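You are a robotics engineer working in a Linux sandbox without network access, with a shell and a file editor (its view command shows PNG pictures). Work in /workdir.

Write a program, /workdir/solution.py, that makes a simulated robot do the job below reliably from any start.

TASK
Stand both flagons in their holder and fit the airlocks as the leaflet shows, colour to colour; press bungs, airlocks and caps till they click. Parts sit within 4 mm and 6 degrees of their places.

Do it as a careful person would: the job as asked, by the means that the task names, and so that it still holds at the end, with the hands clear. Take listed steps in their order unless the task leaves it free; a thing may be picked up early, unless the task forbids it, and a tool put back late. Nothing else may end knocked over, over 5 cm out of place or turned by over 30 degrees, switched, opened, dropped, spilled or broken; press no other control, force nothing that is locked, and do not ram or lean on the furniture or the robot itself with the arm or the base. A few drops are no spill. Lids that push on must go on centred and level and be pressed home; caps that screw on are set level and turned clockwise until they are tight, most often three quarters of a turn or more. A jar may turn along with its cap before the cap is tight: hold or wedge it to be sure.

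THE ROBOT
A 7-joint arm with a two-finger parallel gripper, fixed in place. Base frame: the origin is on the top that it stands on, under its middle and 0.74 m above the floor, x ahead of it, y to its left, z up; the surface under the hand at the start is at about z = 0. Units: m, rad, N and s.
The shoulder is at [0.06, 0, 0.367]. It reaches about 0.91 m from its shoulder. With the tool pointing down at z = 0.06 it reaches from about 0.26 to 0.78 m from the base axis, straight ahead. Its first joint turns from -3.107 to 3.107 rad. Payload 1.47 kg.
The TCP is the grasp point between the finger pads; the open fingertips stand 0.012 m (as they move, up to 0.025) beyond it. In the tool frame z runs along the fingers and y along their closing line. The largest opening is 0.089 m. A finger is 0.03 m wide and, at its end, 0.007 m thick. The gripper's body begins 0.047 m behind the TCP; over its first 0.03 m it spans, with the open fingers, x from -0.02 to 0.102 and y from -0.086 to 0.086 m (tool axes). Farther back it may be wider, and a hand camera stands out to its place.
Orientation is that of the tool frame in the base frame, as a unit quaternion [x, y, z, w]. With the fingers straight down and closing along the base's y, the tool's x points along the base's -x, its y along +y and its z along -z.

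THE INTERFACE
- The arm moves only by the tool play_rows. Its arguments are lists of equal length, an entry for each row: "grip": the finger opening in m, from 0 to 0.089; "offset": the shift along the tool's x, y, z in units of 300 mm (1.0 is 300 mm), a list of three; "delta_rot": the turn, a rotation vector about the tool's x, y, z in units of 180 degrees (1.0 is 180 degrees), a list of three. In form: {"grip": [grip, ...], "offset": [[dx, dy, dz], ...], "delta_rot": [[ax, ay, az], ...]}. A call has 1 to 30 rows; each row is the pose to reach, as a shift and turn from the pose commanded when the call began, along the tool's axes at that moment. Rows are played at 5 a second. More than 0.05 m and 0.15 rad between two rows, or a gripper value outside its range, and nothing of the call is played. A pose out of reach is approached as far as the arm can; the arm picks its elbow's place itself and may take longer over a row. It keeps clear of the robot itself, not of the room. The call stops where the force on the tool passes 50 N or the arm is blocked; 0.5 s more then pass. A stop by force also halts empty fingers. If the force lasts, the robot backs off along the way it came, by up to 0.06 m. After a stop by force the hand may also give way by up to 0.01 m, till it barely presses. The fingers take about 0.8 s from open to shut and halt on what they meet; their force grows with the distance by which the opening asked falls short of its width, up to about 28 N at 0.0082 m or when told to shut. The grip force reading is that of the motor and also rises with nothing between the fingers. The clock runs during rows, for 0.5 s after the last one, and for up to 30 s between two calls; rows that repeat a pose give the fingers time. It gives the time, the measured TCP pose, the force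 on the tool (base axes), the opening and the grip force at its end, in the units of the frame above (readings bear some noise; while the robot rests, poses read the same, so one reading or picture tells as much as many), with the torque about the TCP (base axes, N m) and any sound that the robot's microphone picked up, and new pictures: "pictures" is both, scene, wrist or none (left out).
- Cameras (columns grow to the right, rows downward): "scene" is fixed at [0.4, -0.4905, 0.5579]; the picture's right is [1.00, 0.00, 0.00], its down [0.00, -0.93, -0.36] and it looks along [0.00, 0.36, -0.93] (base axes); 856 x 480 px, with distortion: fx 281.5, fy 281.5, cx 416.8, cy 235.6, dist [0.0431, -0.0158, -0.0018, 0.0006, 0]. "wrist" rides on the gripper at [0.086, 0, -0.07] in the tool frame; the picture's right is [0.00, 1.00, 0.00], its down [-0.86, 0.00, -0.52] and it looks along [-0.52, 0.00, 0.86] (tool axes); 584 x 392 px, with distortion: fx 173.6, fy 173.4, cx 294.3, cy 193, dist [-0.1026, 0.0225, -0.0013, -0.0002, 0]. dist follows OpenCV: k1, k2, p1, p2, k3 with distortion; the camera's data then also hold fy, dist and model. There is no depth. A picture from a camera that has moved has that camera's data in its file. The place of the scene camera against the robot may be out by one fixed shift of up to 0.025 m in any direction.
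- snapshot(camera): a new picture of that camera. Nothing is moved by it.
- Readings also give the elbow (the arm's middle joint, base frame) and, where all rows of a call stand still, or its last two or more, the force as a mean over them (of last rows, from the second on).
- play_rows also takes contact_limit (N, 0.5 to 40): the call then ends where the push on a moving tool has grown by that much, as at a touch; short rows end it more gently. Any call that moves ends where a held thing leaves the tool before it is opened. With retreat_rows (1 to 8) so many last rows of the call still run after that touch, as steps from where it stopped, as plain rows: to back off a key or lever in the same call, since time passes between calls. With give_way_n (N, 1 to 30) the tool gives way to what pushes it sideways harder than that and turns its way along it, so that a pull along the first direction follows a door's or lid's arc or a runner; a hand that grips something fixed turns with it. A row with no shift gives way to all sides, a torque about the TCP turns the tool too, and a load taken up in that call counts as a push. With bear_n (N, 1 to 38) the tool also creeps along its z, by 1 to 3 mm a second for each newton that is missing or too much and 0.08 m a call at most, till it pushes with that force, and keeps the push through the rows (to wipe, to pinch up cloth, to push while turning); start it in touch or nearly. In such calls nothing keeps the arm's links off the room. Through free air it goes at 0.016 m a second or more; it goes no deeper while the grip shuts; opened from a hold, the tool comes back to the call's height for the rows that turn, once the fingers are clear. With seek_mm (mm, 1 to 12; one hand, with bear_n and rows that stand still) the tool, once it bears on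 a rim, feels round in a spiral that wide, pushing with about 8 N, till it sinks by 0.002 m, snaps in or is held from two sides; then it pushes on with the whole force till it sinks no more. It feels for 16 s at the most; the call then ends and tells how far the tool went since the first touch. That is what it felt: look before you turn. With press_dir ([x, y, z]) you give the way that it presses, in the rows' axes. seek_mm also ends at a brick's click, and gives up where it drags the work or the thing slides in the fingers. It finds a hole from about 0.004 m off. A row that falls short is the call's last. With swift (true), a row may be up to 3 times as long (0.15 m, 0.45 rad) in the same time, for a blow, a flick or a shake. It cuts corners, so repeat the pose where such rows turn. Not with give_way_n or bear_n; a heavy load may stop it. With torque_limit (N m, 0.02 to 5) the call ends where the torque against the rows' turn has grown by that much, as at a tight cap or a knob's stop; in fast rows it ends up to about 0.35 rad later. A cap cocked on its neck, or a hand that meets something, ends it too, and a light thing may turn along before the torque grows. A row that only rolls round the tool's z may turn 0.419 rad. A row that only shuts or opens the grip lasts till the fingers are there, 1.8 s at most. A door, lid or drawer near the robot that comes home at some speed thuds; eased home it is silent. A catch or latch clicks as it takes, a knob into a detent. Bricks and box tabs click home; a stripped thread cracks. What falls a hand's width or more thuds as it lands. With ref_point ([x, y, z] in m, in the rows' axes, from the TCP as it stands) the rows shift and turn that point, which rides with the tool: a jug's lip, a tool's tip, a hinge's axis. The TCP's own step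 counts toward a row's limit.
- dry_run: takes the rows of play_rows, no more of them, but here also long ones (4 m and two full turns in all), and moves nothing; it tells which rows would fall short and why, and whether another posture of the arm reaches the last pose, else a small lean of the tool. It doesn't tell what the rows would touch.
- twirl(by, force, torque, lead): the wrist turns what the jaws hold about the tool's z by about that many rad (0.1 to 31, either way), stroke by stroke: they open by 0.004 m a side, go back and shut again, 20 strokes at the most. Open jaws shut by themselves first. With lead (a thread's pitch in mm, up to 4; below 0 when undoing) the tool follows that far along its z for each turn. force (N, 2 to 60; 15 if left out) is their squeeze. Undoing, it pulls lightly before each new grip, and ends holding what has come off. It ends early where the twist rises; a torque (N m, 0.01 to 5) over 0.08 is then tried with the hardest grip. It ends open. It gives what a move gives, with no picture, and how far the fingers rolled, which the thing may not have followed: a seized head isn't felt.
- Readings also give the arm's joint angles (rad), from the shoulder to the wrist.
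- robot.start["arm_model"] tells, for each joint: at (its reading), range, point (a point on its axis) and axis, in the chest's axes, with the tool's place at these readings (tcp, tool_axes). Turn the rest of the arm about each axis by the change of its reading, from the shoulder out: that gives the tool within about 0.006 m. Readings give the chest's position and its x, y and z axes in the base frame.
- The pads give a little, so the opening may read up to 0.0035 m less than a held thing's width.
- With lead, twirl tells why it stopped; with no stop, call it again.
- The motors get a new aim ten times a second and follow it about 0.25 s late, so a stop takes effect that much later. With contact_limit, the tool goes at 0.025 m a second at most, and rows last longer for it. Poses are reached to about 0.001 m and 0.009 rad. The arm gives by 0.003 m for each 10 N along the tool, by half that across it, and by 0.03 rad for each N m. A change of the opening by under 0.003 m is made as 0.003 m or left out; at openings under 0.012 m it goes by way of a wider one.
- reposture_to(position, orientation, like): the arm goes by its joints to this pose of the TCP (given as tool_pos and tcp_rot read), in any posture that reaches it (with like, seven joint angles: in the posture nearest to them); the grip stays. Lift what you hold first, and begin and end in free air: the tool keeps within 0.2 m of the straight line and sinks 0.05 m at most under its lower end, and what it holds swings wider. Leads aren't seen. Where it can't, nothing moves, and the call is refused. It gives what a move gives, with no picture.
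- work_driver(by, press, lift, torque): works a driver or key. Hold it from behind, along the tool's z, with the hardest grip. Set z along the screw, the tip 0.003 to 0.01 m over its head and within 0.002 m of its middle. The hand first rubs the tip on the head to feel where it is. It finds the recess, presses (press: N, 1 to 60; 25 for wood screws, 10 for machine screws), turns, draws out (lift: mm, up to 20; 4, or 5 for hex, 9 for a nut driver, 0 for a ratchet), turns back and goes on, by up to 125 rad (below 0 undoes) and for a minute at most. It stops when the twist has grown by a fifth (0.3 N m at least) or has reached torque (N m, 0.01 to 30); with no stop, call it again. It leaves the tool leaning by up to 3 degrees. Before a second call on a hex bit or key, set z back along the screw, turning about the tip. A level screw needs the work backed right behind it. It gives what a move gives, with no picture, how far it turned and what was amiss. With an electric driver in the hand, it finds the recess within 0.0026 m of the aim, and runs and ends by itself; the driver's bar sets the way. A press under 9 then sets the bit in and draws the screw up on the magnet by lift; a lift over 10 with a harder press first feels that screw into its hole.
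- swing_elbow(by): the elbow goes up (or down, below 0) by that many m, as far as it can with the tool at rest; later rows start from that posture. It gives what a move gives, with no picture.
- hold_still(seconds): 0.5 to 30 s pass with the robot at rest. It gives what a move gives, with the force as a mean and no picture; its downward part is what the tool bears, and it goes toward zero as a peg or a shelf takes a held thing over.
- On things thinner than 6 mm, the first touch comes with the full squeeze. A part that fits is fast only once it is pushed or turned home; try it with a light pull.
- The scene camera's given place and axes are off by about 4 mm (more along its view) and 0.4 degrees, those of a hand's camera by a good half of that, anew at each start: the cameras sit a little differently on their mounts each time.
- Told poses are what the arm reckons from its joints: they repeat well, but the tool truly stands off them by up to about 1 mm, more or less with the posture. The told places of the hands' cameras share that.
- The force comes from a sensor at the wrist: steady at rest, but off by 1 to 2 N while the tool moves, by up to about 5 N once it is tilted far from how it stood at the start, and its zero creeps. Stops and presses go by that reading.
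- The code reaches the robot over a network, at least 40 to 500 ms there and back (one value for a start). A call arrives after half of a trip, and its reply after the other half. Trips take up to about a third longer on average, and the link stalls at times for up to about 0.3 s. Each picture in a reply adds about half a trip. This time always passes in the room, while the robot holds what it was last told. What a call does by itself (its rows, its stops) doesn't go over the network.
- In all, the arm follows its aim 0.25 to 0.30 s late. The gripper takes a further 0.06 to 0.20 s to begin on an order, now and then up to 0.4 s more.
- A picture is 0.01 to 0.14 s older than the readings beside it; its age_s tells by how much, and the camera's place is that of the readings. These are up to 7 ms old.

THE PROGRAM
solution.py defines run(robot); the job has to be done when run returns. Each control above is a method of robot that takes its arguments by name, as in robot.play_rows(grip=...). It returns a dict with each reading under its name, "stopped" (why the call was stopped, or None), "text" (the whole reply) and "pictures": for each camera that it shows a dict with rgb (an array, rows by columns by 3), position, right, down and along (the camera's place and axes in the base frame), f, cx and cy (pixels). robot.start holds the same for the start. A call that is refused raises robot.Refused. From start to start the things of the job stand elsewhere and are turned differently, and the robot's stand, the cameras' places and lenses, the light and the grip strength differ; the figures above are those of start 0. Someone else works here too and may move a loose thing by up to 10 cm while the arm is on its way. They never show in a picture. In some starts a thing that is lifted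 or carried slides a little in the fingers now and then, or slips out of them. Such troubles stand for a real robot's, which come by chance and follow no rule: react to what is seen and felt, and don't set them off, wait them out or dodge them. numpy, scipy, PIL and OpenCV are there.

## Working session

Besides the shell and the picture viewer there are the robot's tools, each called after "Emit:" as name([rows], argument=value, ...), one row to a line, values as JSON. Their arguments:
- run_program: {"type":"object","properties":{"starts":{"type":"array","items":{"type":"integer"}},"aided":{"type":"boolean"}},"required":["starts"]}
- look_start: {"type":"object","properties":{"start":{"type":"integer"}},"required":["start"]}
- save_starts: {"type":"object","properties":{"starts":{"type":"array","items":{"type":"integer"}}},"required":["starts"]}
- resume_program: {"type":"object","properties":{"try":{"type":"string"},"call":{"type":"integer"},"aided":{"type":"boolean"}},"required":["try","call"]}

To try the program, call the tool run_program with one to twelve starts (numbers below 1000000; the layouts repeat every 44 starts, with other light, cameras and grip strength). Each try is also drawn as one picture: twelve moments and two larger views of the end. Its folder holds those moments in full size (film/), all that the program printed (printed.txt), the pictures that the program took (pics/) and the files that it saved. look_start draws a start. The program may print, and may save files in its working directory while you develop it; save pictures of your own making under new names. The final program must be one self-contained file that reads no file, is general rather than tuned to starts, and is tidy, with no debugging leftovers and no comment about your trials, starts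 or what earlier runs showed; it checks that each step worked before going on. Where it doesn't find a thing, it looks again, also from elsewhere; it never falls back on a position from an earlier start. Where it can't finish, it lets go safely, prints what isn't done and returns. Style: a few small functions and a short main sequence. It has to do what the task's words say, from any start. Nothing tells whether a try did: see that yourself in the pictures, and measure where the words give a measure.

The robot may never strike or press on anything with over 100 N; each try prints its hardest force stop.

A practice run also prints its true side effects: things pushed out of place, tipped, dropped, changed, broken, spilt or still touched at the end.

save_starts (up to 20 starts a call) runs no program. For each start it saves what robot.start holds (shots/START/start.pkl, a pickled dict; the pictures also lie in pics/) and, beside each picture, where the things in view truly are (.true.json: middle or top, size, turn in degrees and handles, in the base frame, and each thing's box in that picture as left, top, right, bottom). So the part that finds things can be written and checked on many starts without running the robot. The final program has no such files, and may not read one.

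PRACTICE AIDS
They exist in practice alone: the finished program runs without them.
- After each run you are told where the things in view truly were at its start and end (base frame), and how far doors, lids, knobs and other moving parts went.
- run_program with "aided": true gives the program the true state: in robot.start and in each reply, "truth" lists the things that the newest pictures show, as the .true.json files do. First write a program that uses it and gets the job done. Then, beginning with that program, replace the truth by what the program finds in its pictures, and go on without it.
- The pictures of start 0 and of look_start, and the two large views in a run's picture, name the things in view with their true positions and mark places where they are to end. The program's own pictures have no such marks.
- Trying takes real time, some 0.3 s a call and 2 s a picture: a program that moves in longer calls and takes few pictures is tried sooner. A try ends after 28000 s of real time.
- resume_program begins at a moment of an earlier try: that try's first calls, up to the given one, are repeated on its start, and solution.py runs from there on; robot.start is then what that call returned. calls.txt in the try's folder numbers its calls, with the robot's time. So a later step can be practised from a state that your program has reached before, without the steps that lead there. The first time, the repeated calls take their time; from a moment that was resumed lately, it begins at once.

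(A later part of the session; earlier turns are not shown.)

```bash
cd /workdir && cat src/d_*.py src/e_*.py src/f_*.py
```

```text
# ---------------------------------------------------------------- the arm

WIDE = 0.089
CAMERA, SIGHT = np.array([0.086, 0, -0.07]), unit(np.array([-0.36, 0, 0.93]))
HAND = np.vstack([lattice((-0.02, -0.05, -0.07), (0.035, 0.05, -0.052), 0.025),
                  lattice((-0.06, -0.05, -0.15), (0.04, 0.05, -0.08), 0.035),
                  lattice((0.05, -0.012, -0.12), (0.097, 0.012, -0.066), 0.025)])


def tool_frames(pointing, closing):
    return np.stack([np.cross(closing, pointing), closing, pointing], -1)


class Arm:
    """The robot's calls, its last readings and its kinematics."""

    def __init__(self, robot):
        self.robot, self.reply, self.opening, self.clicks = robot, robot.start, WIDE, 0
        self.model = {name: np.array(value) for name, value in robot.start["arm_model"].items()}
        self.low, self.high = self.model["range"].T.copy()
        self.low[3] = 0.6

    position = property(lambda self: np.array(self.reply["tool_pos"]))
    rotation = property(lambda self: Rotation.from_quat(self.reply["tcp_rot"]).as_matrix())
    joints = property(lambda self: np.array(self.reply["joint angles"]))
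    gap = property(lambda self: self.reply["finger_gap"])
    force = property(lambda self: np.array(self.reply["ft_force"]))

    def call(self, control, **arguments):
        self.reply = control(**arguments)
        self.clicks += any("heard" in line and "snap" in line for line in self.reply["text"].splitlines())
        return self.reply["stopped"]

    def shift(self, way, step=0.02, rotation=np.eye(3), **options):
        """Move straight by this way, and turn by this rotation, both in base axes. Returns why it stopped."""
        offset, twist = way @ self.rotation, Rotation.from_matrix(rotation).as_rotvec() @ self.rotation
        rows = int(np.clip(np.ceil(max(np.linalg.norm(offset) / step, np.linalg.norm(twist) / 0.08)), 1, 30))
        shares = np.arange(1, rows + 1)[:, None] / rows
        return self.call(self.robot.play_rows, grip=[self.opening] * rows, offset=(shares * offset / 0.3).tolist(),
                         delta_rot=(shares * twist / np.pi).tolist(), **options)

    def stay(self, rows=1, **options):
        still = [[0, 0, 0]] * rows
        return self.call(self.robot.play_rows, grip=[self.opening] * rows, offset=still, delta_rot=still, **options)

    def grip(self, opening):
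        self.opening = float(np.clip(opening, 0, WIDE))
        self.stay(2)

    def reposture(self, joints):
        """Go to these joint angles, and tell if the robot was willing to."""
        position, rotation = (item[0] for item in self.forward(joints[None])[:2])
        try:
            stopped = self.call(self.robot.reposture_to, position=position.tolist(), like=joints.tolist(),
                                orientation=Rotation.from_matrix(rotation).as_quat().tolist())
        except self.robot.Refused:
            return False
        if stopped:
            raise Trouble(f"the arm was stopped on its way ({stopped})")
        return True

    def forward(self, joints):
        """For each set of joint angles: the tool's position and rotation, and each joint's place and axis."""
        rotation = np.tile(np.eye(3), (len(joints), 1, 1))
        origin, places, axes = np.array(self.robot.start["chest position"]), [], []
        for angle, point, axis in zip((joints - self.model["at"]).T, self.model["point"], self.model["axis"]):
            places.append(origin + rotation @ point)
            axes.append(rotation @ axis)
            rotation = rotation @ turn(np.outer(angle, axis))
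            origin = places[-1] - rotation @ point
        return (origin + rotation @ self.model["tcp"], rotation @ self.model["tool_axes"].T,
                np.stack(places, 1), np.stack(axes, 1))

    def inverse(self, positions, rotations, joints=None):
        """Joint angles for these poses, with the elbow up unless others are given to start from, and the misses."""
        if joints is None:
            wrists = positions - 0.2 * rotations[:, :, 2] - self.model["point"][0]
            joints = np.tile([0, 0.2, 0, 1.6, 0, 1.35, 0], (len(positions), 1))
            joints[:, 0] = np.arctan2(wrists[:, 1], wrists[:, 0])
            rest = self.forward(joints)[1].transpose(0, 2, 1) @ rotations
            joints[:, 6] = np.arctan2(rest[:, 1, 0] - rest[:, 0, 1], rest[:, 0, 0] + rest[:, 1, 1])
        for _ in range(25):
            reached, turned, places, axes = self.forward(joints)
            miss = np.c_[positions - reached, 0.3 * Rotation.from_matrix(rotations @ turned.transpose(0, 2, 1)).as_rotvec()]
            effect = np.concatenate([np.cross(axes, reached[:, None] - places), 0.3 * axes], 2)
            effect[:, 2] = 0
            step = (effect @ np.linalg.solve(effect.transpose(0, 2, 1) @ effect + 1e-4 * np.eye(6), miss[..., None]))[..., 0]
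            joints = joints + step * np.minimum(1, 0.4 / (abs(step).max(1, keepdims=True) + 1e-9))
            joints[:, 6] = (joints[:, 6] + np.pi) % (2 * np.pi) - np.pi
            joints[:, :6] = np.clip(joints[:, :6], self.low[:6], self.high[:6])
        return joints, np.linalg.norm(miss, axis=1)


# ---------------------------------------------------------------- the workplace

STAND = [Box(np.array([-0.0075, 0.055, 0.08]), np.eye(3), (0.15, 0.18, 0.022)),
         Box(np.array([0.0, 0.0, 0.03]), np.eye(3), (0.13, 0.11, 0.03)),
         Box(np.array([-0.11, 0.18, 0.6]), np.eye(3), (0.04, 0.04, 0.6))]
COLUMN = Box(np.array([0.06, 0.0, 0.25]), np.eye(3), (0.07, 0.07, 0.2))
# Height of each part's foot when it is home, and of the mouth that it has to enter. In the leaflet's order.
SEAT = {"flagon": BOARD, "bung": 0.133, "airlock": 0.140, "bell": 0.180, "cap": 0.206}
MOUTH = {"flagon": 0.031, "bung": 0.147, "airlock": 0.160, "bell": 0.214, "cap": 0.214}


class Cell:
    """What is known of the things on the table, and moves that keep clear of them."""

    def __init__(self, robot):
        self.arm, self.mount = Arm(robot), np.zeros(6)
        self.table = table_hue(robot.start["pictures"]["wrist"])
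        self.parts = [Part(kind, colour) for kind in SEAT for colour in COLOURS]
        self.rings, self.furniture, self.done = {}, {}, []
        self.centre = self.frame = self.target = self.held = None
        self.luck, self.setbacks = np.random.default_rng(0), 0

    def spots(self, along, back, step):
        """A grid on the table between bounds counted from the holder: towards the red ring, and towards the leaflet."""
        return self.centre + lattice(*np.c_[np.transpose([along, back]), (0, 0)], step) @ self.frame.T

    def others(self, part):
        return [other for other in self.parts if other is not part and other.foot is not None]

    def stack(self, colour):
        return [self.rings[colour]] + [part for part in self.done if part.colour == colour]

    def seat(self, part):
        """The part where it belongs, on what has been put together so far."""
        base = [below for below in self.stack(part.colour) if below.kind not in ("bell", part.kind)][-1]
        return replace(part, foot=base.top * (1, 1, 0) + UP * SEAT[part.kind], axis=UP)

    def seated(self, part):
        return part.foot is not None and part.axis[2] > 0.994 and np.linalg.norm(part.foot - self.seat(part).foot) < 0.005

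    def look(self):
        arm = self.arm
        arm.stay(pictures="wrist")
        picture = dict(arm.reply["pictures"]["wrist"], position=arm.position + arm.rotation @ CAMERA)
        view = View(picture, self.table, self.mount)
        view.shown[int(view.picture["cy"]) + 100:] = 0
        return view.without([arm.position + block @ arm.rotation.T for block in finger_blocks(arm.gap)])

    def clearance(self, joints, gaps, load=None, ignore=(), extra=()):
        """For each posture: the least room left round the arm, the hand and a load given in the tool frame."""
        position, rotation, places, _ = self.arm.forward(joints)
        near = np.vstack([block for gap in gaps for block in finger_blocks(gap)] + (load.hoops() if load else []))
        flange, shares = position - 0.2 * rotation[:, :, 2], np.linspace(0, 1, 5)[:, None]
        links = [first[:, None] + shares * (second - first)[:, None]
                 for first, second in ((flange, places[:, 6]), (places[:, 6], places[:, 4]), (places[:, 4], places[:, 3]))]
        points = np.concatenate([position[:, None] + np.vstack([near, HAND]) @ rotation.transpose(0, 2, 1), *links], 1)
        girth = np.tile(np.r_[np.zeros(len(near)), np.full(len(HAND), 0.012), np.full(15, 0.07)], (len(joints), 1))
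        room = points[..., 2] - girth
        room[:, :len(near)] = np.where(room[:, :len(near)] > 0.0005, 1, -1)
        for thing in [*STAND, *self.furniture.values(), *self.rings.values(), *self.others(None), *extra]:
            if thing not in ignore:
                close = np.linalg.norm(points - thing.heart, axis=2) < 0.15 + girth if isinstance(thing, Part) else ...
                room[close] = np.minimum(room[close], thing.distance(points[close]) - girth[close])
        return np.minimum(room.min(1), (COLUMN.distance(points) - girth)[:, :-10].min(1))

    def rate(self, positions, rotations, gaps, heights=(0,), **options):
        """A cost for each pose and those at these heights over it, which grows near obstacles and the joints' limits.

        Returns the joint angles at the last height, and the costs."""
        arm, worst = self.arm, np.zeros(len(positions))
        for height in heights:
            joints, miss = arm.inverse(positions + UP * height, rotations)
            slack = np.minimum(joints - arm.low, arm.high - joints).min(1)
            room, alive = np.zeros(len(joints)), (miss < 0.001) & (slack > 0.1) & np.isfinite(worst)
            if alive.any():
                room[alive] = self.clearance(joints[alive], gaps, **options)
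            cost = 12 * ramp(room, 0.025, 0) ** 3 + 4 * ramp(slack, 0.7, 0) ** 2
            worst = np.maximum(worst, np.where(room > 0.001, cost, np.inf))
        return joints, worst + 0.2 * abs(joints - arm.joints).max(1) + self.setbacks * self.luck.random(len(worst))

    def route(self, goal, height):
        """Postures from here to the goal that keep the hand's lean and pass at this height or above."""
        arm = self.arm
        change = goal - arm.joints
        shares = np.linspace(0, 1, int(np.max(abs(change) / (0.6, 0.5, 0.6, 0.6, 0.6, 0.6, 1.2))) + 2)[:, None]
        line = arm.joints + shares * change
        positions, rotations = arm.forward(line)[:2]
        levels = np.maximum(positions[0, 2] + shares[:, 0] * (positions[-1, 2] - positions[0, 2]), height)
        raised = levels > positions[:, 2] + 0.003
        positions[:, 2] = np.maximum(positions[:, 2], levels)
        ups = unit(rotations[0, 2] + shares * (rotations[-1, 2] - rotations[0, 2]))
        way = arm.inverse(positions, rotations @ swing(ups, rotations[:, 2]), line)[0]
        return np.vstack([line[0], way[1 - raised[0]:len(way) - 1 + raised[-1]], goal])

    def clear_route(self, goal):
        """The lowest way to this posture that is clear, if there is one."""
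        gaps, ways = [self.arm.gap], []
        needed = min(0.03, self.clearance(np.array([self.arm.joints, goal]), gaps, self.held).min() - 0.002)
        for height in (0, 0.1, 0.16, 0.22, 0.28, 0.34, 0.4, 0.47, 0.55):
            way = self.route(goal, height)
            passed = np.vstack([np.linspace(first, second, 8)[1:] for first, second in zip(way, way[1:])])
            ways.append((self.clearance(passed, gaps, self.held).min(), way[1:]))
            if ways[-1][0] >= needed:
                break
        room, way = max(ways, key=lambda entry: entry[0])
        return way if room >= min(needed, 0.005) else None

    def travel(self, joints, cost):
        """Go to the cheapest of these postures that the arm can get to, and tell which one that is."""
        for index in np.argsort(cost)[:min(6, np.isfinite(cost).sum())]:
            way = self.clear_route(joints[index])
            if way is not None and all(self.arm.reposture(step) for step in way):
                return index
        raise Trouble("there is no clear way for the arm")

    def look_at(self, target, distance, side):
        """Take a picture of the target, from about this distance and this side."""
        sides, leans, stretches = (np.array(values) for values in zip(*product(
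            around(16), (0, 0.3, -0.25, 0.6), (1, 1.3))))
        across = np.cross(-UP, sides)
        rotations = tool_frames(np.tile(-UP, (len(sides), 1)), across) @ turn(np.outer(-leans, (0, 1, 0)))
        positions = target - rotations @ CAMERA - rotations @ SIGHT * distance * stretches[:, None]
        joints, cost = self.rate(positions, rotations, [self.arm.gap], load=self.held)
        self.travel(joints, cost + 2 * (1 - sides @ side) + 2 * abs(leans) + 4 * (stretches - 1))
        return self.look()

    def set_holder(self, yellow, red):
        self.rings = {"yellow": yellow, "red": red}
        self.centre, along = (yellow.foot + red.foot) / 2 * (1, 1, 0), unit(red.foot - yellow.foot)
        self.frame = np.column_stack([along, np.cross(UP, along), UP])
        self.furniture.update(board=Box(self.centre, self.frame, (0.122, 0.05, BOARD)),
                              wall=Box(self.centre + 0.94 * self.frame[:, 1], self.frame, (2, 0.5, 2)),
                              leaflet=leaflet_box(self.centre + 0.19 * self.frame[:, 1], self.frame, 0.9))


# ---------------------------------------------------------------- finding things

LEANING = turn([-0.45, 0, 0])


def leaflet_box(foot, rotation, half_width):
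    return Box(foot + rotation @ LEANING @ (0, 0.05, 0.1), rotation @ LEANING, (half_width, 0.05, 0.205))


def ring_pair(view):
    """The yellow and the red ring, if the picture shows them at the right distance from each other."""
    spots = lattice((-0.4, -0.8, 0), (0.9, 0.8, 0), 0.005)
    found = [candidates([view], Part("ring", colour), spots, [(UP, BOARD)]) for colour in COLOURS]
    pairs = [(min(likeness([view], ring) for ring in pair), pair) for pair in product(*found)
             if abs(np.linalg.norm(pair[0].foot - pair[1].foot) - RING_SPACING) < 0.012]
    score, pair = max(pairs, key=lambda entry: entry[0], default=(0, None))
    return pair if score > 0.62 else None


def find_holder(cell):
    """Rise clear of everything and find the holder, from higher up or with the fixed camera if need be."""
    arm, fixed = cell.arm, cell.arm.robot.start["pictures"]["scene"]
    for height in (0.38, 0.48, 0.58):
        arm.shift(UP * max(height - arm.position[2], 0), 0.04)
        if pair := ring_pair(cell.look()) or height > 0.4 and ring_pair(View(fixed, table_hue(fixed), np.zeros(6))):
            return cell.set_holder(*pair)
    raise Trouble("the holder is not in sight")


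def look_round(cell, sights):
    """Pictures from as many of these sights (target, distance, side) as the arm can get to."""
    views = []
    for sight in sights:
        with suppress(Trouble):
            views.append(cell.look_at(*sight))
    if len(views) < 2:
        raise Trouble("the arm cannot look round")
    return views


def overview(cell):
    along, back = cell.frame.T[:2]
    return look_round(cell, [(cell.centre + along * shift, distance, side) for shift, distance, side in (
        (0.22, 0.4, back), (0.22, 0.36, -back), (0, 0.3, -back), (-0.22, 0.36, -back),
        (0, 0.36, -along), (-0.22, 0.4, back), (0, 0.3, back), (0, 0.36, along))])


def calibrate(cell, views):
    """Find how the camera sits on its mount, and just where the rings are."""
    rings = list(cell.rings.values())
    for ring in rings:
        polish(views, ring, STANDING)
    if align(views, rings, STANDING, calibrate=True) < 0.3:
        raise Trouble("the rings do not show clearly")
    cell.set_holder(*rings)


def find_leaflets(cell, views):
    """Put the leaflets that are seen in the place of the wide margin kept from them so far."""
    def border(margin):
        return np.vstack([lattice((-0.2, 0, margin), (0.2, 0, margin), 0.04),
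                          lattice((margin - 0.21, 0, 0.02), (0.21 - margin, 0, 0.14), 1)]) @ LEANING.T

    spots = cell.spots((-0.85, 0.5), (0.12, 0.34), 0.005)
    spots = spots[showing(views, "white", spots + 0.008 * UP) - showing(views, "white", spots - 0.012 * UP) > 0.4]
    angles = np.arctan2(cell.frame[1, 0], cell.frame[0, 0]) + np.linspace(-0.24, 0.24, 17)
    for name in ("leaflet", "next leaflet"):
        score, foot, rotation = best_pose(views, [("white", True, border(0.007)), ("white", False, border(-0.007))],
                                          spots, angles)
        if score > 0.7:
            cell.furniture[name] = leaflet_box(foot, rotation, 0.215)
            spots = spots[np.linalg.norm(spots - foot, axis=1) > 0.42]


def find_clutter(cell, views):
    """Note the wooden block, and whatever else lies pale on the table and is no part."""
    spots = cell.spots((-0.6, 0.5), (-0.3, 0.25), 0.005)
    holes = np.array([[-0.038, 0, 0], [0.038, 0, 0]])
    top = lattice((-0.058, -0.016, 0), (0.058, 0.016, 0), 0.04)
    tops = spots[showing(views, "wood", spots + 0.034 * UP) > 0.35] + 0.034 * UP
    score, middle, rotation = best_pose(views, [("dark", True, holes), ("wood", True, top),
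                                                ("wood", False, top * (1.4, 2.2, 1))], tops, np.arange(0, np.pi, 0.1))
    if score > 0.6:
        cell.furniture["block"] = Box(middle * (1, 1, 0), rotation, (0.066, 0.024, 0.034))
    pale = spots[showing(views, "white", spots + 0.012 * UP) > 0.5] + 0.012 * UP
    for part in cell.others(None):
        pale = pale[part.distance(pale) > 0.018]
    cell.furniture["clutter"] = Clutter(pale)


def stances(kind):
    """How such a part may rest, as axis and floor: the usual ways, then the others."""
    lying = [(axis, floor) for axis in around(16) for floor in (0, 0.014, 0.03)]
    if kind == "airlock":
        return lying + [(UP, 0.013)], [(UP, 0), (-UP, 0), (-UP, BOARD)]
    return [(UP, 0)], lying + [(UP, BOARD), (UP, 0.034), (-UP, 0), (-UP, BOARD), (-UP, 0.034)]


def locate(cell, part, views, spots):
    """Set the part's pose to the best one that the pictures show over these spots, and tell if there is one."""
    others = cell.others(part)
    views = [view.without([np.vstack(other.hoops()) for other in others]) for view in views]
    for group in stances(part.kind):
        guesses = [guess for guess in candidates(views, part, spots, group, 8)
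                   if all(np.linalg.norm(other.heart - guess.heart) > 0.02 for other in others)][:3]
        scores = [refine(views, guess) for guess in guesses]
        if max(scores, default=0) > 1:
            best = guesses[np.argmax(scores)]
            part.foot, part.axis = best.foot, best.axis
            return True
    return False


def take_stock(cell, views):
    """Find the loose parts, the big ones first."""
    loose = sorted(set(cell.parts) - set(cell.done), key=lambda part: (-len(BANDS[part.kind]), part.kind, part.colour))
    for part in loose:
        part.foot = None
    for part in loose:
        locate(cell, part, views, cell.spots((-0.55, 0.55), (-0.32, 0.28), 0.006))


def survey(cell):
    find_holder(cell)
    views = overview(cell)
    calibrate(cell, views)
    find_leaflets(cell, views)
    take_stock(cell, views)
    find_clutter(cell, views)


def search(cell, part):
    """Look for the part on its seat or round where it was last, then all over the table."""
    views, seat = [], cell.seat(part)
    if part.foot is not None:
        last = part.heart * (1, 1, 0)
        if part.kind != "flagon" and np.linalg.norm(part.heart - seat.heart) < 0.06:
            close = look_round(cell, [(seat.heart, 0.17, side) for side in around(3)])
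            guesses = [replace(seat, foot=seat.at(rise)) for rise in (0, 0.006, 0.012)]
            shares = [align(close, [guess], FREE) for guess in guesses]
            if max(shares) > 0.35:
                part.foot, part.axis = guesses[np.argmax(shares)].foot, guesses[np.argmax(shares)].axis
                return
        views = look_round(cell, [(last, 0.3, side) for side in around(3)])
        if locate(cell, part, views, last + lattice((-0.16, -0.16, 0), (0.16, 0.16, 0), 0.005)):
            return
    take_stock(cell, views + overview(cell))
    if part.foot is None:
        raise Trouble(f"the {part} is not in sight")
```

```bash
cd /workdir && cat src/g_*.py src/z_*.py src/dev.py
```

```text
# ---------------------------------------------------------------- taking and putting

# Where the pads may sit on each part: from height, to height, and the width there. The spare holds only move it.
HOLDS = {"flagon": [(0.108, 0.135, 0.040)], "bung": [(0.016, 0.027, 0.037)], "cap": [(0.002, 0.011, 0.041)],
         "airlock": [(0.040, 0.074, 0.034), (0.054, 0.074, 0.034)], "bell": [(0.020, 0.032, 0.022)]}
SPARE_HOLDS = {"flagon": [(0.035, 0.085, 0.072)], "airlock": [(-0.004, 0.031, 0.014), (0.025, 0.074, 0.034)]}
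HOVER = 0.09


@dataclass
class Grip:
    """A way to hold a part: where, how far the hand leans off its axis, which way round, and how wide it opens."""
    low: float
    width: float
    lean: float
    inset: float
    flip: int
    play: float
    endways: bool = False

    def poses(self, part, sides):
        """Tool positions and rotations for a hand that comes from each of these sides."""
        if self.endways:
            sides = np.cross(sides, part.axis)
            part = replace(part, foot=part.at(self.width / 2), axis=basis(part.axis, UP)[0])
        sides = unit(sides - np.outer(sides @ part.axis, part.axis))
        pointing = -part.axis * np.cos(self.lean) - sides * np.sin(self.lean)
        edge = sides * np.cos(self.lean) - part.axis * np.sin(self.lean)
        tips = part.at(self.low) - sides * self.inset - edge * 0.015
        return tips - pointing * fingertip(self.width), tool_frames(pointing, self.flip * np.cross(part.axis, sides))

    def load(self, part, side):
        """The part in the tool frame, once it is held."""
        position, rotation = (item[0] for item in self.poses(part, side[None]))
        return part.moved(-position @ rotation, rotation.T)


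def upright(part):
    return abs(part.axis[2]) > 0.8


def grips(part, goal):
    """The grips that suit both the part's pose and its goal, each with a cost."""
    holds, leans = HOLDS[part.kind], (60, 45, 75, 90)
    if upright(part) and upright(goal):
        leans = (0, 15, 30, 45)
    elif part.kind == "flagon":
        holds, leans = SPARE_HOLDS[part.kind], (75, 90)
    elif not upright(part) and not upright(goal):
        holds, leans = holds + SPARE_HOLDS.get(part.kind, []), (90, 75, 105, 60, 120, 45, 135)
        for flip in (1, -1) if part.kind == "airlock" else ():
            yield 5, Grip(-0.012, 0.074, 0, -0.015, flip, WIDE - 0.074, endways=True)
    for (rank, (low, high, width)), (order, lean) in product(enumerate(holds), enumerate(np.radians(leans))):
        inset = 0.015 * (lean * 4 / np.pi - 1)
        if leans[0]:
            inset = min(inset, width / 2 - 0.003 - 0.03 * max(np.cos(lean), 0))
        if low + max(-inset, 0) * np.tan(lean) < high - 0.004 and (low > 0 or order == 0):
            for flip, play in product((1, -1) if lean else (1,), (0.022, 0.010)):
                yield rank + order + 2 * (play < 0.02), Grip(low, width, lean, inset, flip, min(play, WIDE - width))


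def placings(load, goal):
    """Tool positions and rotations that bring the load to the goal, from every side that suits the goal."""
    first = swing(load.axis, goal.axis + 1e-9)
    if upright(goal):
        rotations = turn(np.outer(np.arange(24) * np.pi / 12, goal.axis)) @ first
    else:
        rotations = np.stack([basis(goal.axis, UP).T @ basis(load.axis, -UP)])
    return goal.foot - rotations @ load.foot, rotations


def rate_placings(cell, load, goals, gaps, **options):
    poses = [placings(load, goal) for goal in goals]
    positions, rotations = (np.concatenate(items) for items in zip(*poses))
    return cell.rate(positions, rotations, gaps, **options)


def choose_grip(cell, part, goals, gone=(), extra=()):
    """The best grip for taking the part to one of the goals, the sides it may come from, and postures over them."""
    sides = around(24) if upright(part) else unit(UP + np.outer((0, 0.2, -0.2), np.cross(UP, part.axis)))
    best, least = None, np.inf
    for bias, grip in sorted(grips(part, goals[0]), key=lambda entry: entry[0]):
        if bias + 1 >= least:
            break
        gaps = [grip.width, grip.width + grip.play]
        joints, cost = cell.rate(*grip.poses(part, sides), gaps, (0, 0.03, HOVER), ignore=[part, *gone], extra=extra)
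        if bias + cost.min() < least:
            total = bias + cost.min() + rate_placings(cell, grip.load(part, sides[0]), goals, gaps[:1], heights=(0, 0.05),
                                                      ignore=[part, *gone, *cell.stack(part.colour)])[1].min()
            if total < least:
                best, least = (grip, sides, joints, cost), total
    return best


def close_in(cell, part, grip, side):
    """Come down on the part in stages, checking each time where it is."""
    arm = cell.arm
    for height in (0.035, 0, 0):
        others = [np.vstack(other.hoops()) for other in cell.others(part) if other.top[2] > part.heart[2] + 0.04]
        seen = replace(part)
        if (refine([cell.look().without(others)], seen, STANDING if upright(part) else LYING) < 1
                or np.linalg.norm(seen.heart - part.heart) > 0.012):
            raise Trouble(f"the {part} is not where it was")
        part.foot, part.axis = seen.foot, seen.axis
        position, rotation = (item[0] for item in grip.poses(part, side[None]))
        if arm.shift(position + UP * height - arm.position, 0.005, rotation @ arm.rotation.T, contact_limit=6):
            raise Trouble(f"the fingers met something by the {part}")


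def pick(cell, part, goals):
    """Take the part in a grip that lets it be put at one of the goals."""
    arm, choice, cell.target = cell.arm, choose_grip(cell, part, goals), part
    if not choice:
        raise Trouble(f"there is no room to take the {part}")
    grip, sides, joints, cost = choice
    arm.grip(grip.width + grip.play)
    side = sides[cell.travel(joints, cost)]
    close_in(cell, part, grip, side)
    arm.grip(0)
    if not -0.007 < arm.gap - grip.width < 0.003:
        arm.grip(grip.width + grip.play)
        raise Trouble(f"the fingers did not close on the {part}")
    cell.held = grip.load(part, side)
    part.foot = None
    if stopped := arm.shift(UP * 0.05, 0.01):
        raise Trouble(f"the {part} did not come up ({stopped})")


def load_pose(cell):
    return cell.held.moved(cell.arm.position, cell.arm.rotation)


def sight_load(cell):
    """Check by sight whether the part has slid down in the fingers."""
    arm, view, load = cell.arm, cell.look(), load_pose(cell)
    guesses = [replace(load, foot=load.foot - UP * slide) for slide in (0, 0.005, 0.01)]
    shares = [align([view], [guess], (FIXED, FIXED, 0.005, FIXED, FIXED, FIXED)) for guess in guesses]
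    if max(shares) > 0.25:
        cell.held = guesses[np.argmax(shares + np.array([0.08, 0, 0]))].moved(-arm.position @ arm.rotation, arm.rotation.T)


def bring(cell, foot, axis, **options):
    """Move the load's foot to this point, and turn it onto this axis."""
    arm, load = cell.arm, load_pose(cell)
    rotation = swing(load.axis, axis)
    return arm.shift(foot - rotation @ (load.foot - arm.position) - arm.position, 0.004, rotation, **options)


def release(cell):
    """Let go of the part where it is, and draw the hand up clear of it."""
    arm, part, load = cell.arm, cell.target, load_pose(cell)
    arm.grip(arm.gap + 0.014)
    part.foot, part.axis, cell.held = load.foot, load.axis, None
    arm.shift(UP * 0.05, 0.01)


def free_places(cell, part, near):
    """Poses for the part on a bare stretch of table within easy reach."""
    spots = cell.spots((-0.4, 0.4), (-0.2, 0.16), 0.02)
    things = [*STAND, *cell.furniture.values(), *cell.others(part)]
    room = np.min([thing.distance(spots + 0.015 * UP) for thing in things]
                  + [np.linalg.norm(spots - ring.foot, axis=1) - 0.08 for ring in cell.rings.values()], 0)
    cost = (10 * ramp(room, 0.11, 0) + 10 * ramp(abs(np.linalg.norm(spots, axis=1) - 0.48), 0.12, 0.3)
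            + 3 * np.linalg.norm(spots - near, axis=1) + cell.setbacks * cell.luck.random(len(spots)))
    axes = around(12) if part.kind == "airlock" else [UP]
    return [replace(part, foot=spots[cost.argmin()] - axis * (0.04, 0.04, 0) + UP * resting(part.kind, axis), axis=axis)
            for axis in axes]


def put_down(cell):
    """Set the held part down on a bare stretch of table."""
    arm = cell.arm
    goals = free_places(cell, cell.target, arm.position)
    cell.travel(*rate_placings(cell, cell.held, goals, [arm.gap + 0.014], heights=(0, 0.03)))
    arm.shift(-UP * 0.04, 0.002, contact_limit=3)
    release(cell)


def insert(cell, part):
    """Carry the held part over its mouth, line it up by sight, and let it in."""
    arm, stack, seat = cell.arm, cell.stack(part.colour), cell.seat(part)
    rise = MOUTH[part.kind] - SEAT[part.kind]
    cell.travel(*rate_placings(cell, cell.held, [seat], [arm.gap + 0.014], heights=(0, rise + 0.035), ignore=stack))
    sight_load(cell)
    if bring(cell, seat.at(rise + 0.004), UP, contact_limit=5):
        raise Trouble(f"the {part} met something on its way in")
    depth = rise - 0.014 if part.kind == "bell" else rise + 0.001
    arm.shift(-UP * (depth + 0.004), 0.0005, contact_limit=3 if part.kind == "flagon" else 2)
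    if load_pose(cell).foot[2] > MOUTH[part.kind] - depth / 2:
        arm.stay(10, bear_n=3, seek_mm=5, press_dir=(-UP @ arm.rotation).tolist())
    if load_pose(cell).foot[2] > MOUTH[part.kind] - depth / 2:
        raise Trouble(f"the {part} did not go in")
    release(cell)
    part.foot[2], part.axis = SEAT[part.kind], UP


def inspect(cell, part):
    """Check by sight that the part stands on its seat, and note just where."""
    part.foot, part.axis = cell.seat(part).foot, UP
    if align([cell.look()], [part], STANDING) < 0.25 or not cell.seated(part):
        raise Trouble(f"the {part} does not sit in its place")


def press(cell, part):
    """Push on the part's top with the fingertips till it clicks, holding the hand against the arm's sideways give."""
    arm, gap, clicks = cell.arm, 0.022, cell.arm.clicks
    rotations = tool_frames(np.tile(-UP, (24, 1)), around(24))
    positions = np.tile(part.top + UP * fingertip(gap), (24, 1))
    cell.travel(*cell.rate(positions, rotations, [gap, arm.gap], (0, 0.04), ignore=cell.stack(part.colour) + [part]))
    inspect(cell, part)
    arm.grip(gap)
    aim = part.top + UP * fingertip(gap)
    arm.shift(aim + UP * 0.008 - arm.position, 0.008, contact_limit=6)
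    arm.stay(2)
    rest, push, asked = arm.force, np.zeros(3), np.zeros(3)
    while arm.clicks == clicks and push[2] < 46 and arm.position[2] > aim[2] - 0.005:
        step = (aim - arm.position + push / 6700) * (0.7, 0.7, 0) - UP * (0.0025 if push[2] < 35 else 0.001)
        asked += step
        if arm.shift(step, 0.001):
            break
        push = arm.force - rest
    arm.shift(-asked, 0.003)
    arm.shift(UP * 0.04, 0.01)
    if arm.clicks == clicks:
        raise Trouble(f"the {part} did not click")


# ---------------------------------------------------------------- the job

def set_aside(cell, part):
    """Move the part, or first the neighbour that hems it in, to a bare stretch of table."""
    if not choose_grip(cell, part, free_places(cell, part, part.heart)):
        part = min(set(cell.others(part)) - set(cell.done), key=lambda other: other.distance(part.heart), default=part)
    pick(cell, part, free_places(cell, part, part.heart))
    put_down(cell)
    search(cell, part)


def make_room(cell, part):
    """Move the part aside if it is in the flagons' way, or could not be taken once they stand."""
    towers = [replace(ring, kind="tower") for ring in cell.rings.values()]
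    for _ in range(3):
        if (part.foot is None or np.linalg.norm(part.heart - cell.centre) > 0.25
                or choose_grip(cell, part, [cell.seat(part)], cell.parts[:cell.parts.index(part)], towers)):
            return
        set_aside(cell, part)


def fetch(cell, part):
    """Take the part in a grip that lets it be fitted, moving it or its neighbours first if need be."""
    if part.foot is None:
        search(cell, part)
    for _ in range(3):
        if choose_grip(cell, part, [cell.seat(part)]):
            break
        set_aside(cell, part)
    pick(cell, part, [cell.seat(part)])


def fit(cell, part):
    clicks = cell.arm.clicks
    if not cell.seated(part):
        fetch(cell, part)
        insert(cell, part)
    if part.kind in ("bung", "airlock", "cap") and cell.arm.clicks == clicks:
        press(cell, part)
    inspect(cell, part)
    cell.done.append(part)


def recover(cell):
    """After a setback: empty the hand gently, and find the part that it was busy with."""
    arm = cell.arm
    if cell.held and arm.gap > 0.008:
        arm.shift(UP * 0.04, 0.01)
        put_down(cell)
    elif cell.held:
        release(cell)
    else:
        arm.shift(UP * 0.06, 0.01)
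    arm.grip(WIDE)
    if cell.target not in [None, *cell.done]:
        search(cell, cell.target)


def persist(cell, step, part):
    """Carry out the step, and try again after setbacks."""
    for cell.setbacks in range(8):
        try:
            if cell.setbacks:
                recover(cell)
            return step(cell, part)
        except Trouble as trouble:
            print(f"Setback: {trouble}.")
    raise Trouble(f"the {part} could not be fitted")


def run(robot):
    cell = Cell(robot)
    try:
        survey(cell)
        for part in cell.parts[2:]:
            persist(cell, make_room, part)
        for part in cell.parts:
            persist(cell, fit, part)
        print("Both flagons stand in the holder with their airlocks fitted.")
    except Trouble as trouble:
        print(f"Stopped: {trouble}. Not done:", ", ".join(str(part) for part in cell.parts if part not in cell.done))
    cell.arm.shift(UP * 0.05, 0.01)


import pickle as _pk, time as _tm, sys as _sys
np.set_printoptions(precision=1,suppress=True,linewidth=200)
_LOG=[]; _TR=[]; _S={}
def _tags(n=3,skip=2):
    f=_sys._getframe(skip); tag=[]
    while f and len(tag)<n:
        if not f.f_code.co_name.startswith(('_','<')): tag.append(f.f_code.co_name)
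        f=f.f_back
    return tag
def _say(*a): _TR.append(' '.join(str(x) for x in a))
def _truth(r):
    t=r.get('truth') or []; return t.get('things',t) if isinstance(t,dict) else t
_LEN=dict(flagon=.135,bung=.027,airlock=.074,bell=.032,cap=.011)
def _err(p):
    X=[x for x in _S.get('truth',[]) if x['name'].split()[-1]==p.kind and (p.kind=='bell' or (x['name'][0]=='r')==(p.colour=='red'))]
    if not X: return ''
    c=p.at(_LEN[p.kind]/2); x=min(X,key=lambda x:np.linalg.norm(c-x['centre'])); return f"err {(c-x['centre'])*1e3} truetilt {x['tilt']}"
_look=Cell.look
def _look2(self):
    v=_look(self); r=self.arm.reply; _S['truth']=_truth(r); _S['cell']=self
    ok,png=cv2.imencode('.png',v.picture['rgb'],[cv2.IMWRITE_PNG_COMPRESSION,1])
    _say('LOOK',len(_LOG),*_tags(2))
    _LOG.append(dict(pic={k:x for k,x in v.picture.items() if k!='rgb'},png=png,p=self.arm.position,R=self.arm.rotation,gap=self.arm.gap,q=self.arm.joints,truth=r.get('truth'),t=r['time_s'],mount=self.mount.copy(),table=self.table,tag=_tags(),
        held=self.held and dict(vars(self.held)),parts=[{k:copy(x) for k,x in vars(p).items()} for p in self.parts],done=[self.parts.index(p) for p in self.done],centre=self.centre,frame=self.frame,furniture=dict(self.furniture) and {k:dict(vars(x)) for k,x in self.furniture.items()}))
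    return v
Cell.look=_look2
_call=Arm.call
def _call2(self,control,**k):
    _S['n']=_S.get('n',0)+1
    try: s=_call(self,control,**k)
    except self.robot.Refused as e:
        _say(' ',_S['n'],*_tags(3),'REFUSED',str(e)[:150]); raise
    if 'pictures' not in k:
        extra=[l for l in self.reply['text'].splitlines() if any(w in l for w in ('heard','went since','sank','short'))]
        _say(' ',_S['n'],*_tags(2),'p',self.position*1e3,'F',self.force,'gap %.1f'%(self.gap*1e3),s or '',*extra)
    return s
Arm.call=_call2
def _wrap(name,show):
    f=globals()[name]
    def _g(*a,**k):
        try: r=f(*a,**k)
        except Trouble as t:
            _say('!!',name,t); raise
        m=show(r,*a)
        if m: _say(name,m)
        return r
    globals()[name]=_g
_wrap('refine',lambda r,views,p,*a: (len(views)<5 or r>1) and f'{p} n{len(views)} {r:.1f} foot {p.foot*1e3} tilt {np.degrees(np.arccos(np.clip(p.axis[2],-1,1))):.1f} {_err(p)}')
_wrap('choose_grip',lambda r,cell,p,*a: f'{p} '+(f'lean {np.degrees(r[0].lean):.0f} flip {r[0].flip} low {r[0].low} play {r[0].play} cost {r[3].min():.1f}' if r else 'none'))
_wrap('sight_load',lambda r,cell,*a: f'{load_pose(cell).foot*1e3} {load_pose(cell).axis*57.3} {_err(load_pose(cell))}')
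for _n in ('pick','insert','press'): _wrap(_n,lambda r,cell,p,*a: f'{p} ok')
for _n in ('inspect','search'): _wrap(_n,lambda r,cell,p,*a: f'{p} ok {p.foot*1e3} {p.axis} {_err(p)}')
_wrap('align',lambda r,views,P,*a: _tags(1,3)[0] in ('inspect','sight_load','search') and f'{P[0]} {r:.2f} {P[0].foot*1e3}')
_wrap('put_down',lambda r,cell: 'ok')
_wrap('fit',lambda *a: None)
_run=run
def run(robot):
    _LOG.clear(); _TR.clear(); _S.clear(); t=_tm.time(); c=_tm.process_time()
    try: _run(robot)
    finally:
        _say('real %.0f cpu %.0f'%(_tm.time()-t,_tm.process_time()-c))
        _pk.dump(_LOG,open('log.pkl','wb')); open('trace.txt','w').write('\n'.join(_TR)+'\n')
```

```bash
cd /workdir && cat t_why.py t_grip.py t_inv.py logs.py tr.sh show.py zoom.py fake.py; ls v/*.pkl runs
```

```text
from logs import *
import time,sys
from fake import Fake
def why(cell,p,grip,side):
    P,R=grip.poses(p,side[None]); o=[]
    for h in (0,.09):
        q,miss=cell.arm.inverse(P+UP*h,R); sl=np.minimum(q-cell.arm.low,cell.arm.high-q)[0]
        if miss[0]>.001 or sl.min()<.1: return f'IK h{h} miss {miss[0]:.3f} j{sl.argmin()+1}'
        allt={**{f'stand{i}':b for i,b in enumerate(STAND)},**cell.furniture,**{'ring'+k:v for k,v in cell.rings.items()},**{str(x):x for x in cell.others(p)}}
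        g=[grip.width,grip.width+grip.play]
        base=cell.clearance(q,g,ignore=list(allt.values())+[p])[0]
        if base<.005: o.append(f'table/col {base*1e3:.0f}')
        for n,t in allt.items():
            r=cell.clearance(q,g,ignore=[x for x in allt.values() if x is not t]+[p])[0]
            if r<min(.005,base): o.append(f'{n} {r*1e3:.0f}')
    return ', '.join(o) or 'ok'
if __name__=='__main__':
  for s in starts(20):
    cell=pickle.load(open(f'v/cell{s}.pkl','rb')); cell.arm=Arm(Fake(s))
    for p in cell.parts:
        seat=cell.seat(p)
        if p.kind=='airlock' and not upright(p) and not choose_grip(cell,p,[seat]):
            print(s,p,p.heart,p.axis)
            for b,g in grips(p,seat):
                if g.play<.012 and g.low<.05 and g.flip==1 and round(np.degrees(g.lean)) in (45,90): print('    %.0f'%np.degrees(g.lean),why(cell,p,g,UP),'| place %.1f'%rate_placings(cell,g.load(p,UP),[seat],[g.width],heights=(0,.05),ignore=[p]+cell.stack(p.colour))[1].min())
        p.foot,p.axis=seat.foot,UP; cell.done.append(p)
from logs import *
import time,sys,prog
from fake import Fake
def d(p,c): return '%s%s:'%(p.colour[0],p.kind[:2])+('NONE' if not c else '%.0f%s%s%s/%.0f'%(np.degrees(c[0].lean),'+-'[c[0].flip<0],'t' if c[0].play<.012 else '','@%d'%(c[0].low*1e3) if p.kind=='airlock' else '',c[3].min()))
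def pick(cell,p,goals):
    c=choose_grip(cell,p,goals); o.append('['+d(p,c)+']')
    if not c or len(o)>8: raise Trouble
    G=goals; cost=rate_placings(cell,c[0].load(p,c[1][0]),G,[c[0].width],heights=(0,.03),ignore=[p])[1]; g=G[cost.argmin()%len(G)]; p.foot,p.axis=g.foot,g.axis
prog.pick=pick; prog.put_down=lambda *a:None
def plan(cell):
    global o
    o=[]
    try:
        make_room(cell); o.append('|')
        for p in cell.parts:
            seat=cell.seat(p)
            if p.foot is None: o.append('?')
            else:
                while not (c:=choose_grip(cell,p,[seat])): set_aside(cell,p)
                if c[3].min()>4 or p.kind=='airlock': o.append(d(p,c))
            p.foot,p.axis=seat.foot,UP; cell.done.append(p)
    except Trouble: o.append('FAIL')
    return o
if __name__=='__main__':
  for s in starts(20):
    cell=pickle.load(open(f'v/cell{s}.pkl','rb')); cell.arm=Arm(Fake(s)); t=time.time()
    r=plan(cell); print(s,'%.0fs'%(time.time()-t),*r)
from logs import *
import time,sys,prog
from fake import Fake
def make_cell(run,s,first=0,last=9):
    L=load(run,s); r=Fake(s%44); cell=Cell(r); r.arm=cell.arm; cell.table=L[0]['table']
    V=[view(d,cell.mount) for d in L[first:last]]
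    cell.set_holder(*rings_of(L[last-1] if last<=len(L) else L[-1])); calibrate(cell,V)
    return L,cell,V
if __name__=='__main__':
  bp=prog.best_pose
  def bp2(*a):
    r=bp(*a); print('%.2f'%r[0],end=' '); return r
  prog.best_pose=bp2
  for s in starts(20):
    L,cell,V=make_cell(20,s); T=truths(L); t=[time.time()]; print(s,end=': ')
    find_leaflets(cell,V); t.append(time.time()); take_stock(cell,V); t.append(time.time()); find_clutter(cell,V); t.append(time.time())
    print(np.diff(t).round(0),' '.join('-' if p.foot is None else '%.0f'%np.linalg.norm(true_of(T,p)[1]) for p in cell.parts),end=' ')
    for k,x in T.items():
        if k[0]=='block' and 'block' in cell.furniture: b=cell.furniture['block']; print('block',(1e3*(b.centre-x['centre'])[:2]).round(),round((np.degrees(np.arctan2(b.rotation[1,0],b.rotation[0,0]))-x['yaw']+90)%180-90),end=' ')
    for n in ('leaflet','next leaflet'):
        if n in cell.furniture: print(((cell.furniture[n].centre-cell.centre)@cell.frame)[:2],end=' ')
    print(cell.furniture['clutter'].tree.n)
    cell.overview=[]; cell.arm=None; pickle.dump(cell,open(f'v/cell{s}.pkl','wb'))
import pickle,glob,cv2,numpy as np
import prog
from prog import *
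from mont import mont
np.set_printoptions(precision=3,suppress=True,linewidth=200)
def load(run,start):
    return pickle.load(open(f'runs/{run:03d}_start{start}/log.pkl','rb'))
def starts(run): return sorted(int(f.split('start')[1].split('/')[0]) for f in glob.glob(f'runs/{run:03d}_start*/log.pkl'))
def view(d,mount=None):
    v=View(dict(d['pic'],rgb=cv2.imdecode(d['png'],1)),d['table'],d['mount'] if mount is None else mount)
    v=v.without([d['p']+b@d['R'].T for b in finger_blocks(d['gap'])]); v.shown[int(v.picture['cy'])+100:]=0
    return v
LEN=dict(flagon=.135,bung=.027,airlock=.074,bell=.032,cap=.011)
def truths(L):
    T={}
    for d in L:
        t=d['truth'] or []; t=t.get('things',t) if isinstance(t,dict) else t
        for x in t:
            n=x['name']; k=n.split()[-1]; c='red' if n[0]=='r' else 'yellow'
            T[(k,c if k!='bell' else tuple(x['centre']))]=x
    return T
def true_of(T,p):
    c=p.at(LEN[p.kind]/2); X=[x for (k,col),x in T.items() if k==p.kind and (k=='bell' or col==p.colour)]
    if not X: return None,np.full(3,np.nan)
    x=min(X,key=lambda x:np.linalg.norm(c-x['centre'])); return x,(c-x['centre'])*1e3
def crop(v,parts,c,half=50,S=400,mask=True):
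    u,w=v.pixels(c); k=S/(2*half); A=np.array([[k,0,S/2-k*u],[0,k,S/2-k*w]])
    im=v.picture['rgb'].copy()
    if mask: im[v.shown==0]=im[v.shown==0]//2+np.uint8([0,40,40])
    im=cv2.warpAffine(im,A,(S,S),flags=cv2.INTER_CUBIC)[:,:,::-1].copy()
    for p in parts:
        for x,y in v.pixels(p.foot+outline(p,v.camera()[0])[0]): cv2.circle(im,(int((k*(x-u)+S/2)*16),int((k*(y-w)+S/2)*16)),12,(255,255,0),-1,cv2.LINE_AA,4)
    return im
def rings_of(d):
    return [Part('ring',c,d['centre']+d['frame']@[s*.062,0,.012],UP) for c,s in zip(COLOURS,(-1,1))]
#!/bin/sh
# tr.sh run start [from-pattern]: compact trace
f=$(printf "runs/%03d_start%d/trace.txt" $1 $2)
grep -v " reposture \| n[3-9] \|^choose_grip.*XX" $f | sed 's/stopped in row \([0-9]*\): \(.\{28\}\)[^;]*;\? the commanded pose[^.]*/STOP\1 \2/; s/truetilt/tt/; s/  */ /g' | cut -c1-${W:-170}
"show.py run start idx... : looks with overlays of known parts / held"
from logs import *
import sys
run,s=int(sys.argv[1]),int(sys.argv[2]); L=load(run,s); ims=[]
for i in map(int,sys.argv[3:]):
    d=L[i]; v=view(d); P=[Part(**p) for p in d['parts'] if p['foot'] is not None]
    if d['held']: P.append(Part(**d['held']).moved(d['p'],d['R']))
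    im=v.picture['rgb'].copy(); k=1.4
    im=cv2.resize(im[:330,:,::-1],None,fx=k,fy=k,interpolation=cv2.INTER_CUBIC)
    for p in P:
        try: O=v.pixels(p.foot+outline(p,v.camera()[0])[0][::2])
        except Exception: continue
        for x,y in O: cv2.circle(im,(int(((x+.5)*k-.5)*16),int(((y+.5)*k-.5)*16)),10,(255,255,0),-1,cv2.LINE_AA,4)
    cv2.putText(im,f"{i} {d['tag'][0]}",(5,20),0,.6,(255,0,255),2); ims.append(im)
cv2.imwrite('v/a.jpg',mont(ims,2),[cv2.IMWRITE_JPEG_QUALITY,90])
"zoom.py run start idx... : crops around current part with overlays"
from logs import *
import sys
def current(d):
    if d['held']: return Part(**d['held']).moved(d['p'],d['R'])
    P=[Part(**p) for p in d['parts'] if p['foot'] is not None]
    return min(P,key=lambda p:np.linalg.norm(p.top-d['p']))
if __name__=='__main__':
    run,s=int(sys.argv[1]),int(sys.argv[2]); L=load(run,s); ims=[]
    for i in map(int,sys.argv[3:]):
        d=L[i]; v=view(d); p=current(d); im=crop(v,[p],p.heart,85,510); cv2.putText(im,f"{i} {d['tag'][0]}",(5,20),0,.6,(255,0,255),2); ims.append(im)
    cv2.imwrite('v/a.jpg',mont(ims,3),[cv2.IMWRITE_JPEG_QUALITY,90])
"kinematic stand-in for planning tests"
import pickle,numpy as np
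from scipy.spatial.transform import Rotation
class Fake:
    class Refused(Exception): pass
    def __init__(s,n):
        s.start=pickle.load(open(f'shots/{n}/start.pkl','rb')); s.r=dict(s.start); s.n=0; s.r['text']=''; s.r['stopped']=None
    def reposture_to(s,position,orientation,like):
        s.n+=1; s.r=dict(s.r,tool_pos=position,tcp_rot=orientation,**{'joint angles':like}); return s.r
    def play_rows(s,grip,offset,delta_rot,**k):
        R=Rotation.from_quat(s.r['tcp_rot']); p=np.array(s.r['tool_pos'])+R.apply(np.array(offset[-1])*.3); R=R*Rotation.from_rotvec(np.array(delta_rot[-1])*np.pi)
        q=s.arm.inverse(p[None],R.as_matrix()[None],np.array([s.r['joint angles']]))[0][0]
        s.r=dict(s.r,tool_pos=p,tcp_rot=R.as_quat(),finger_gap=grip[-1],**{'joint angles':q}); return s.r
v/cell0.pkl
v/cell13.pkl
v/cell15.pkl
v/cell2.pkl
v/cell22.pkl
v/cell23.pkl
v/cell24.pkl
v/cell25.pkl
v/cell27.pkl
v/cell42.pkl
v/cell7.pkl
v/cell9.pkl

runs:
002_start1
005_start1
006_start1
007_start1
008_start1
009_start1
010_start1
011_start1
012_start1
013_start1
014_start1
015_start1
016_start1
017_start1
018_start1
019_start1
020_start0
020_start13
020_start15
020_start2
020_start22
020_start23
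020_start24
020_start25
020_start27
020_start42
020_start7
020_start9
021_start1
022_start1
023_start1
023_start3
```

```bash
cd /workdir && ./tr.sh 023 3 | cut -c1-170 | head -150
```

```text
grep: runs/019_start3/trace.txt: No such file or directory
```

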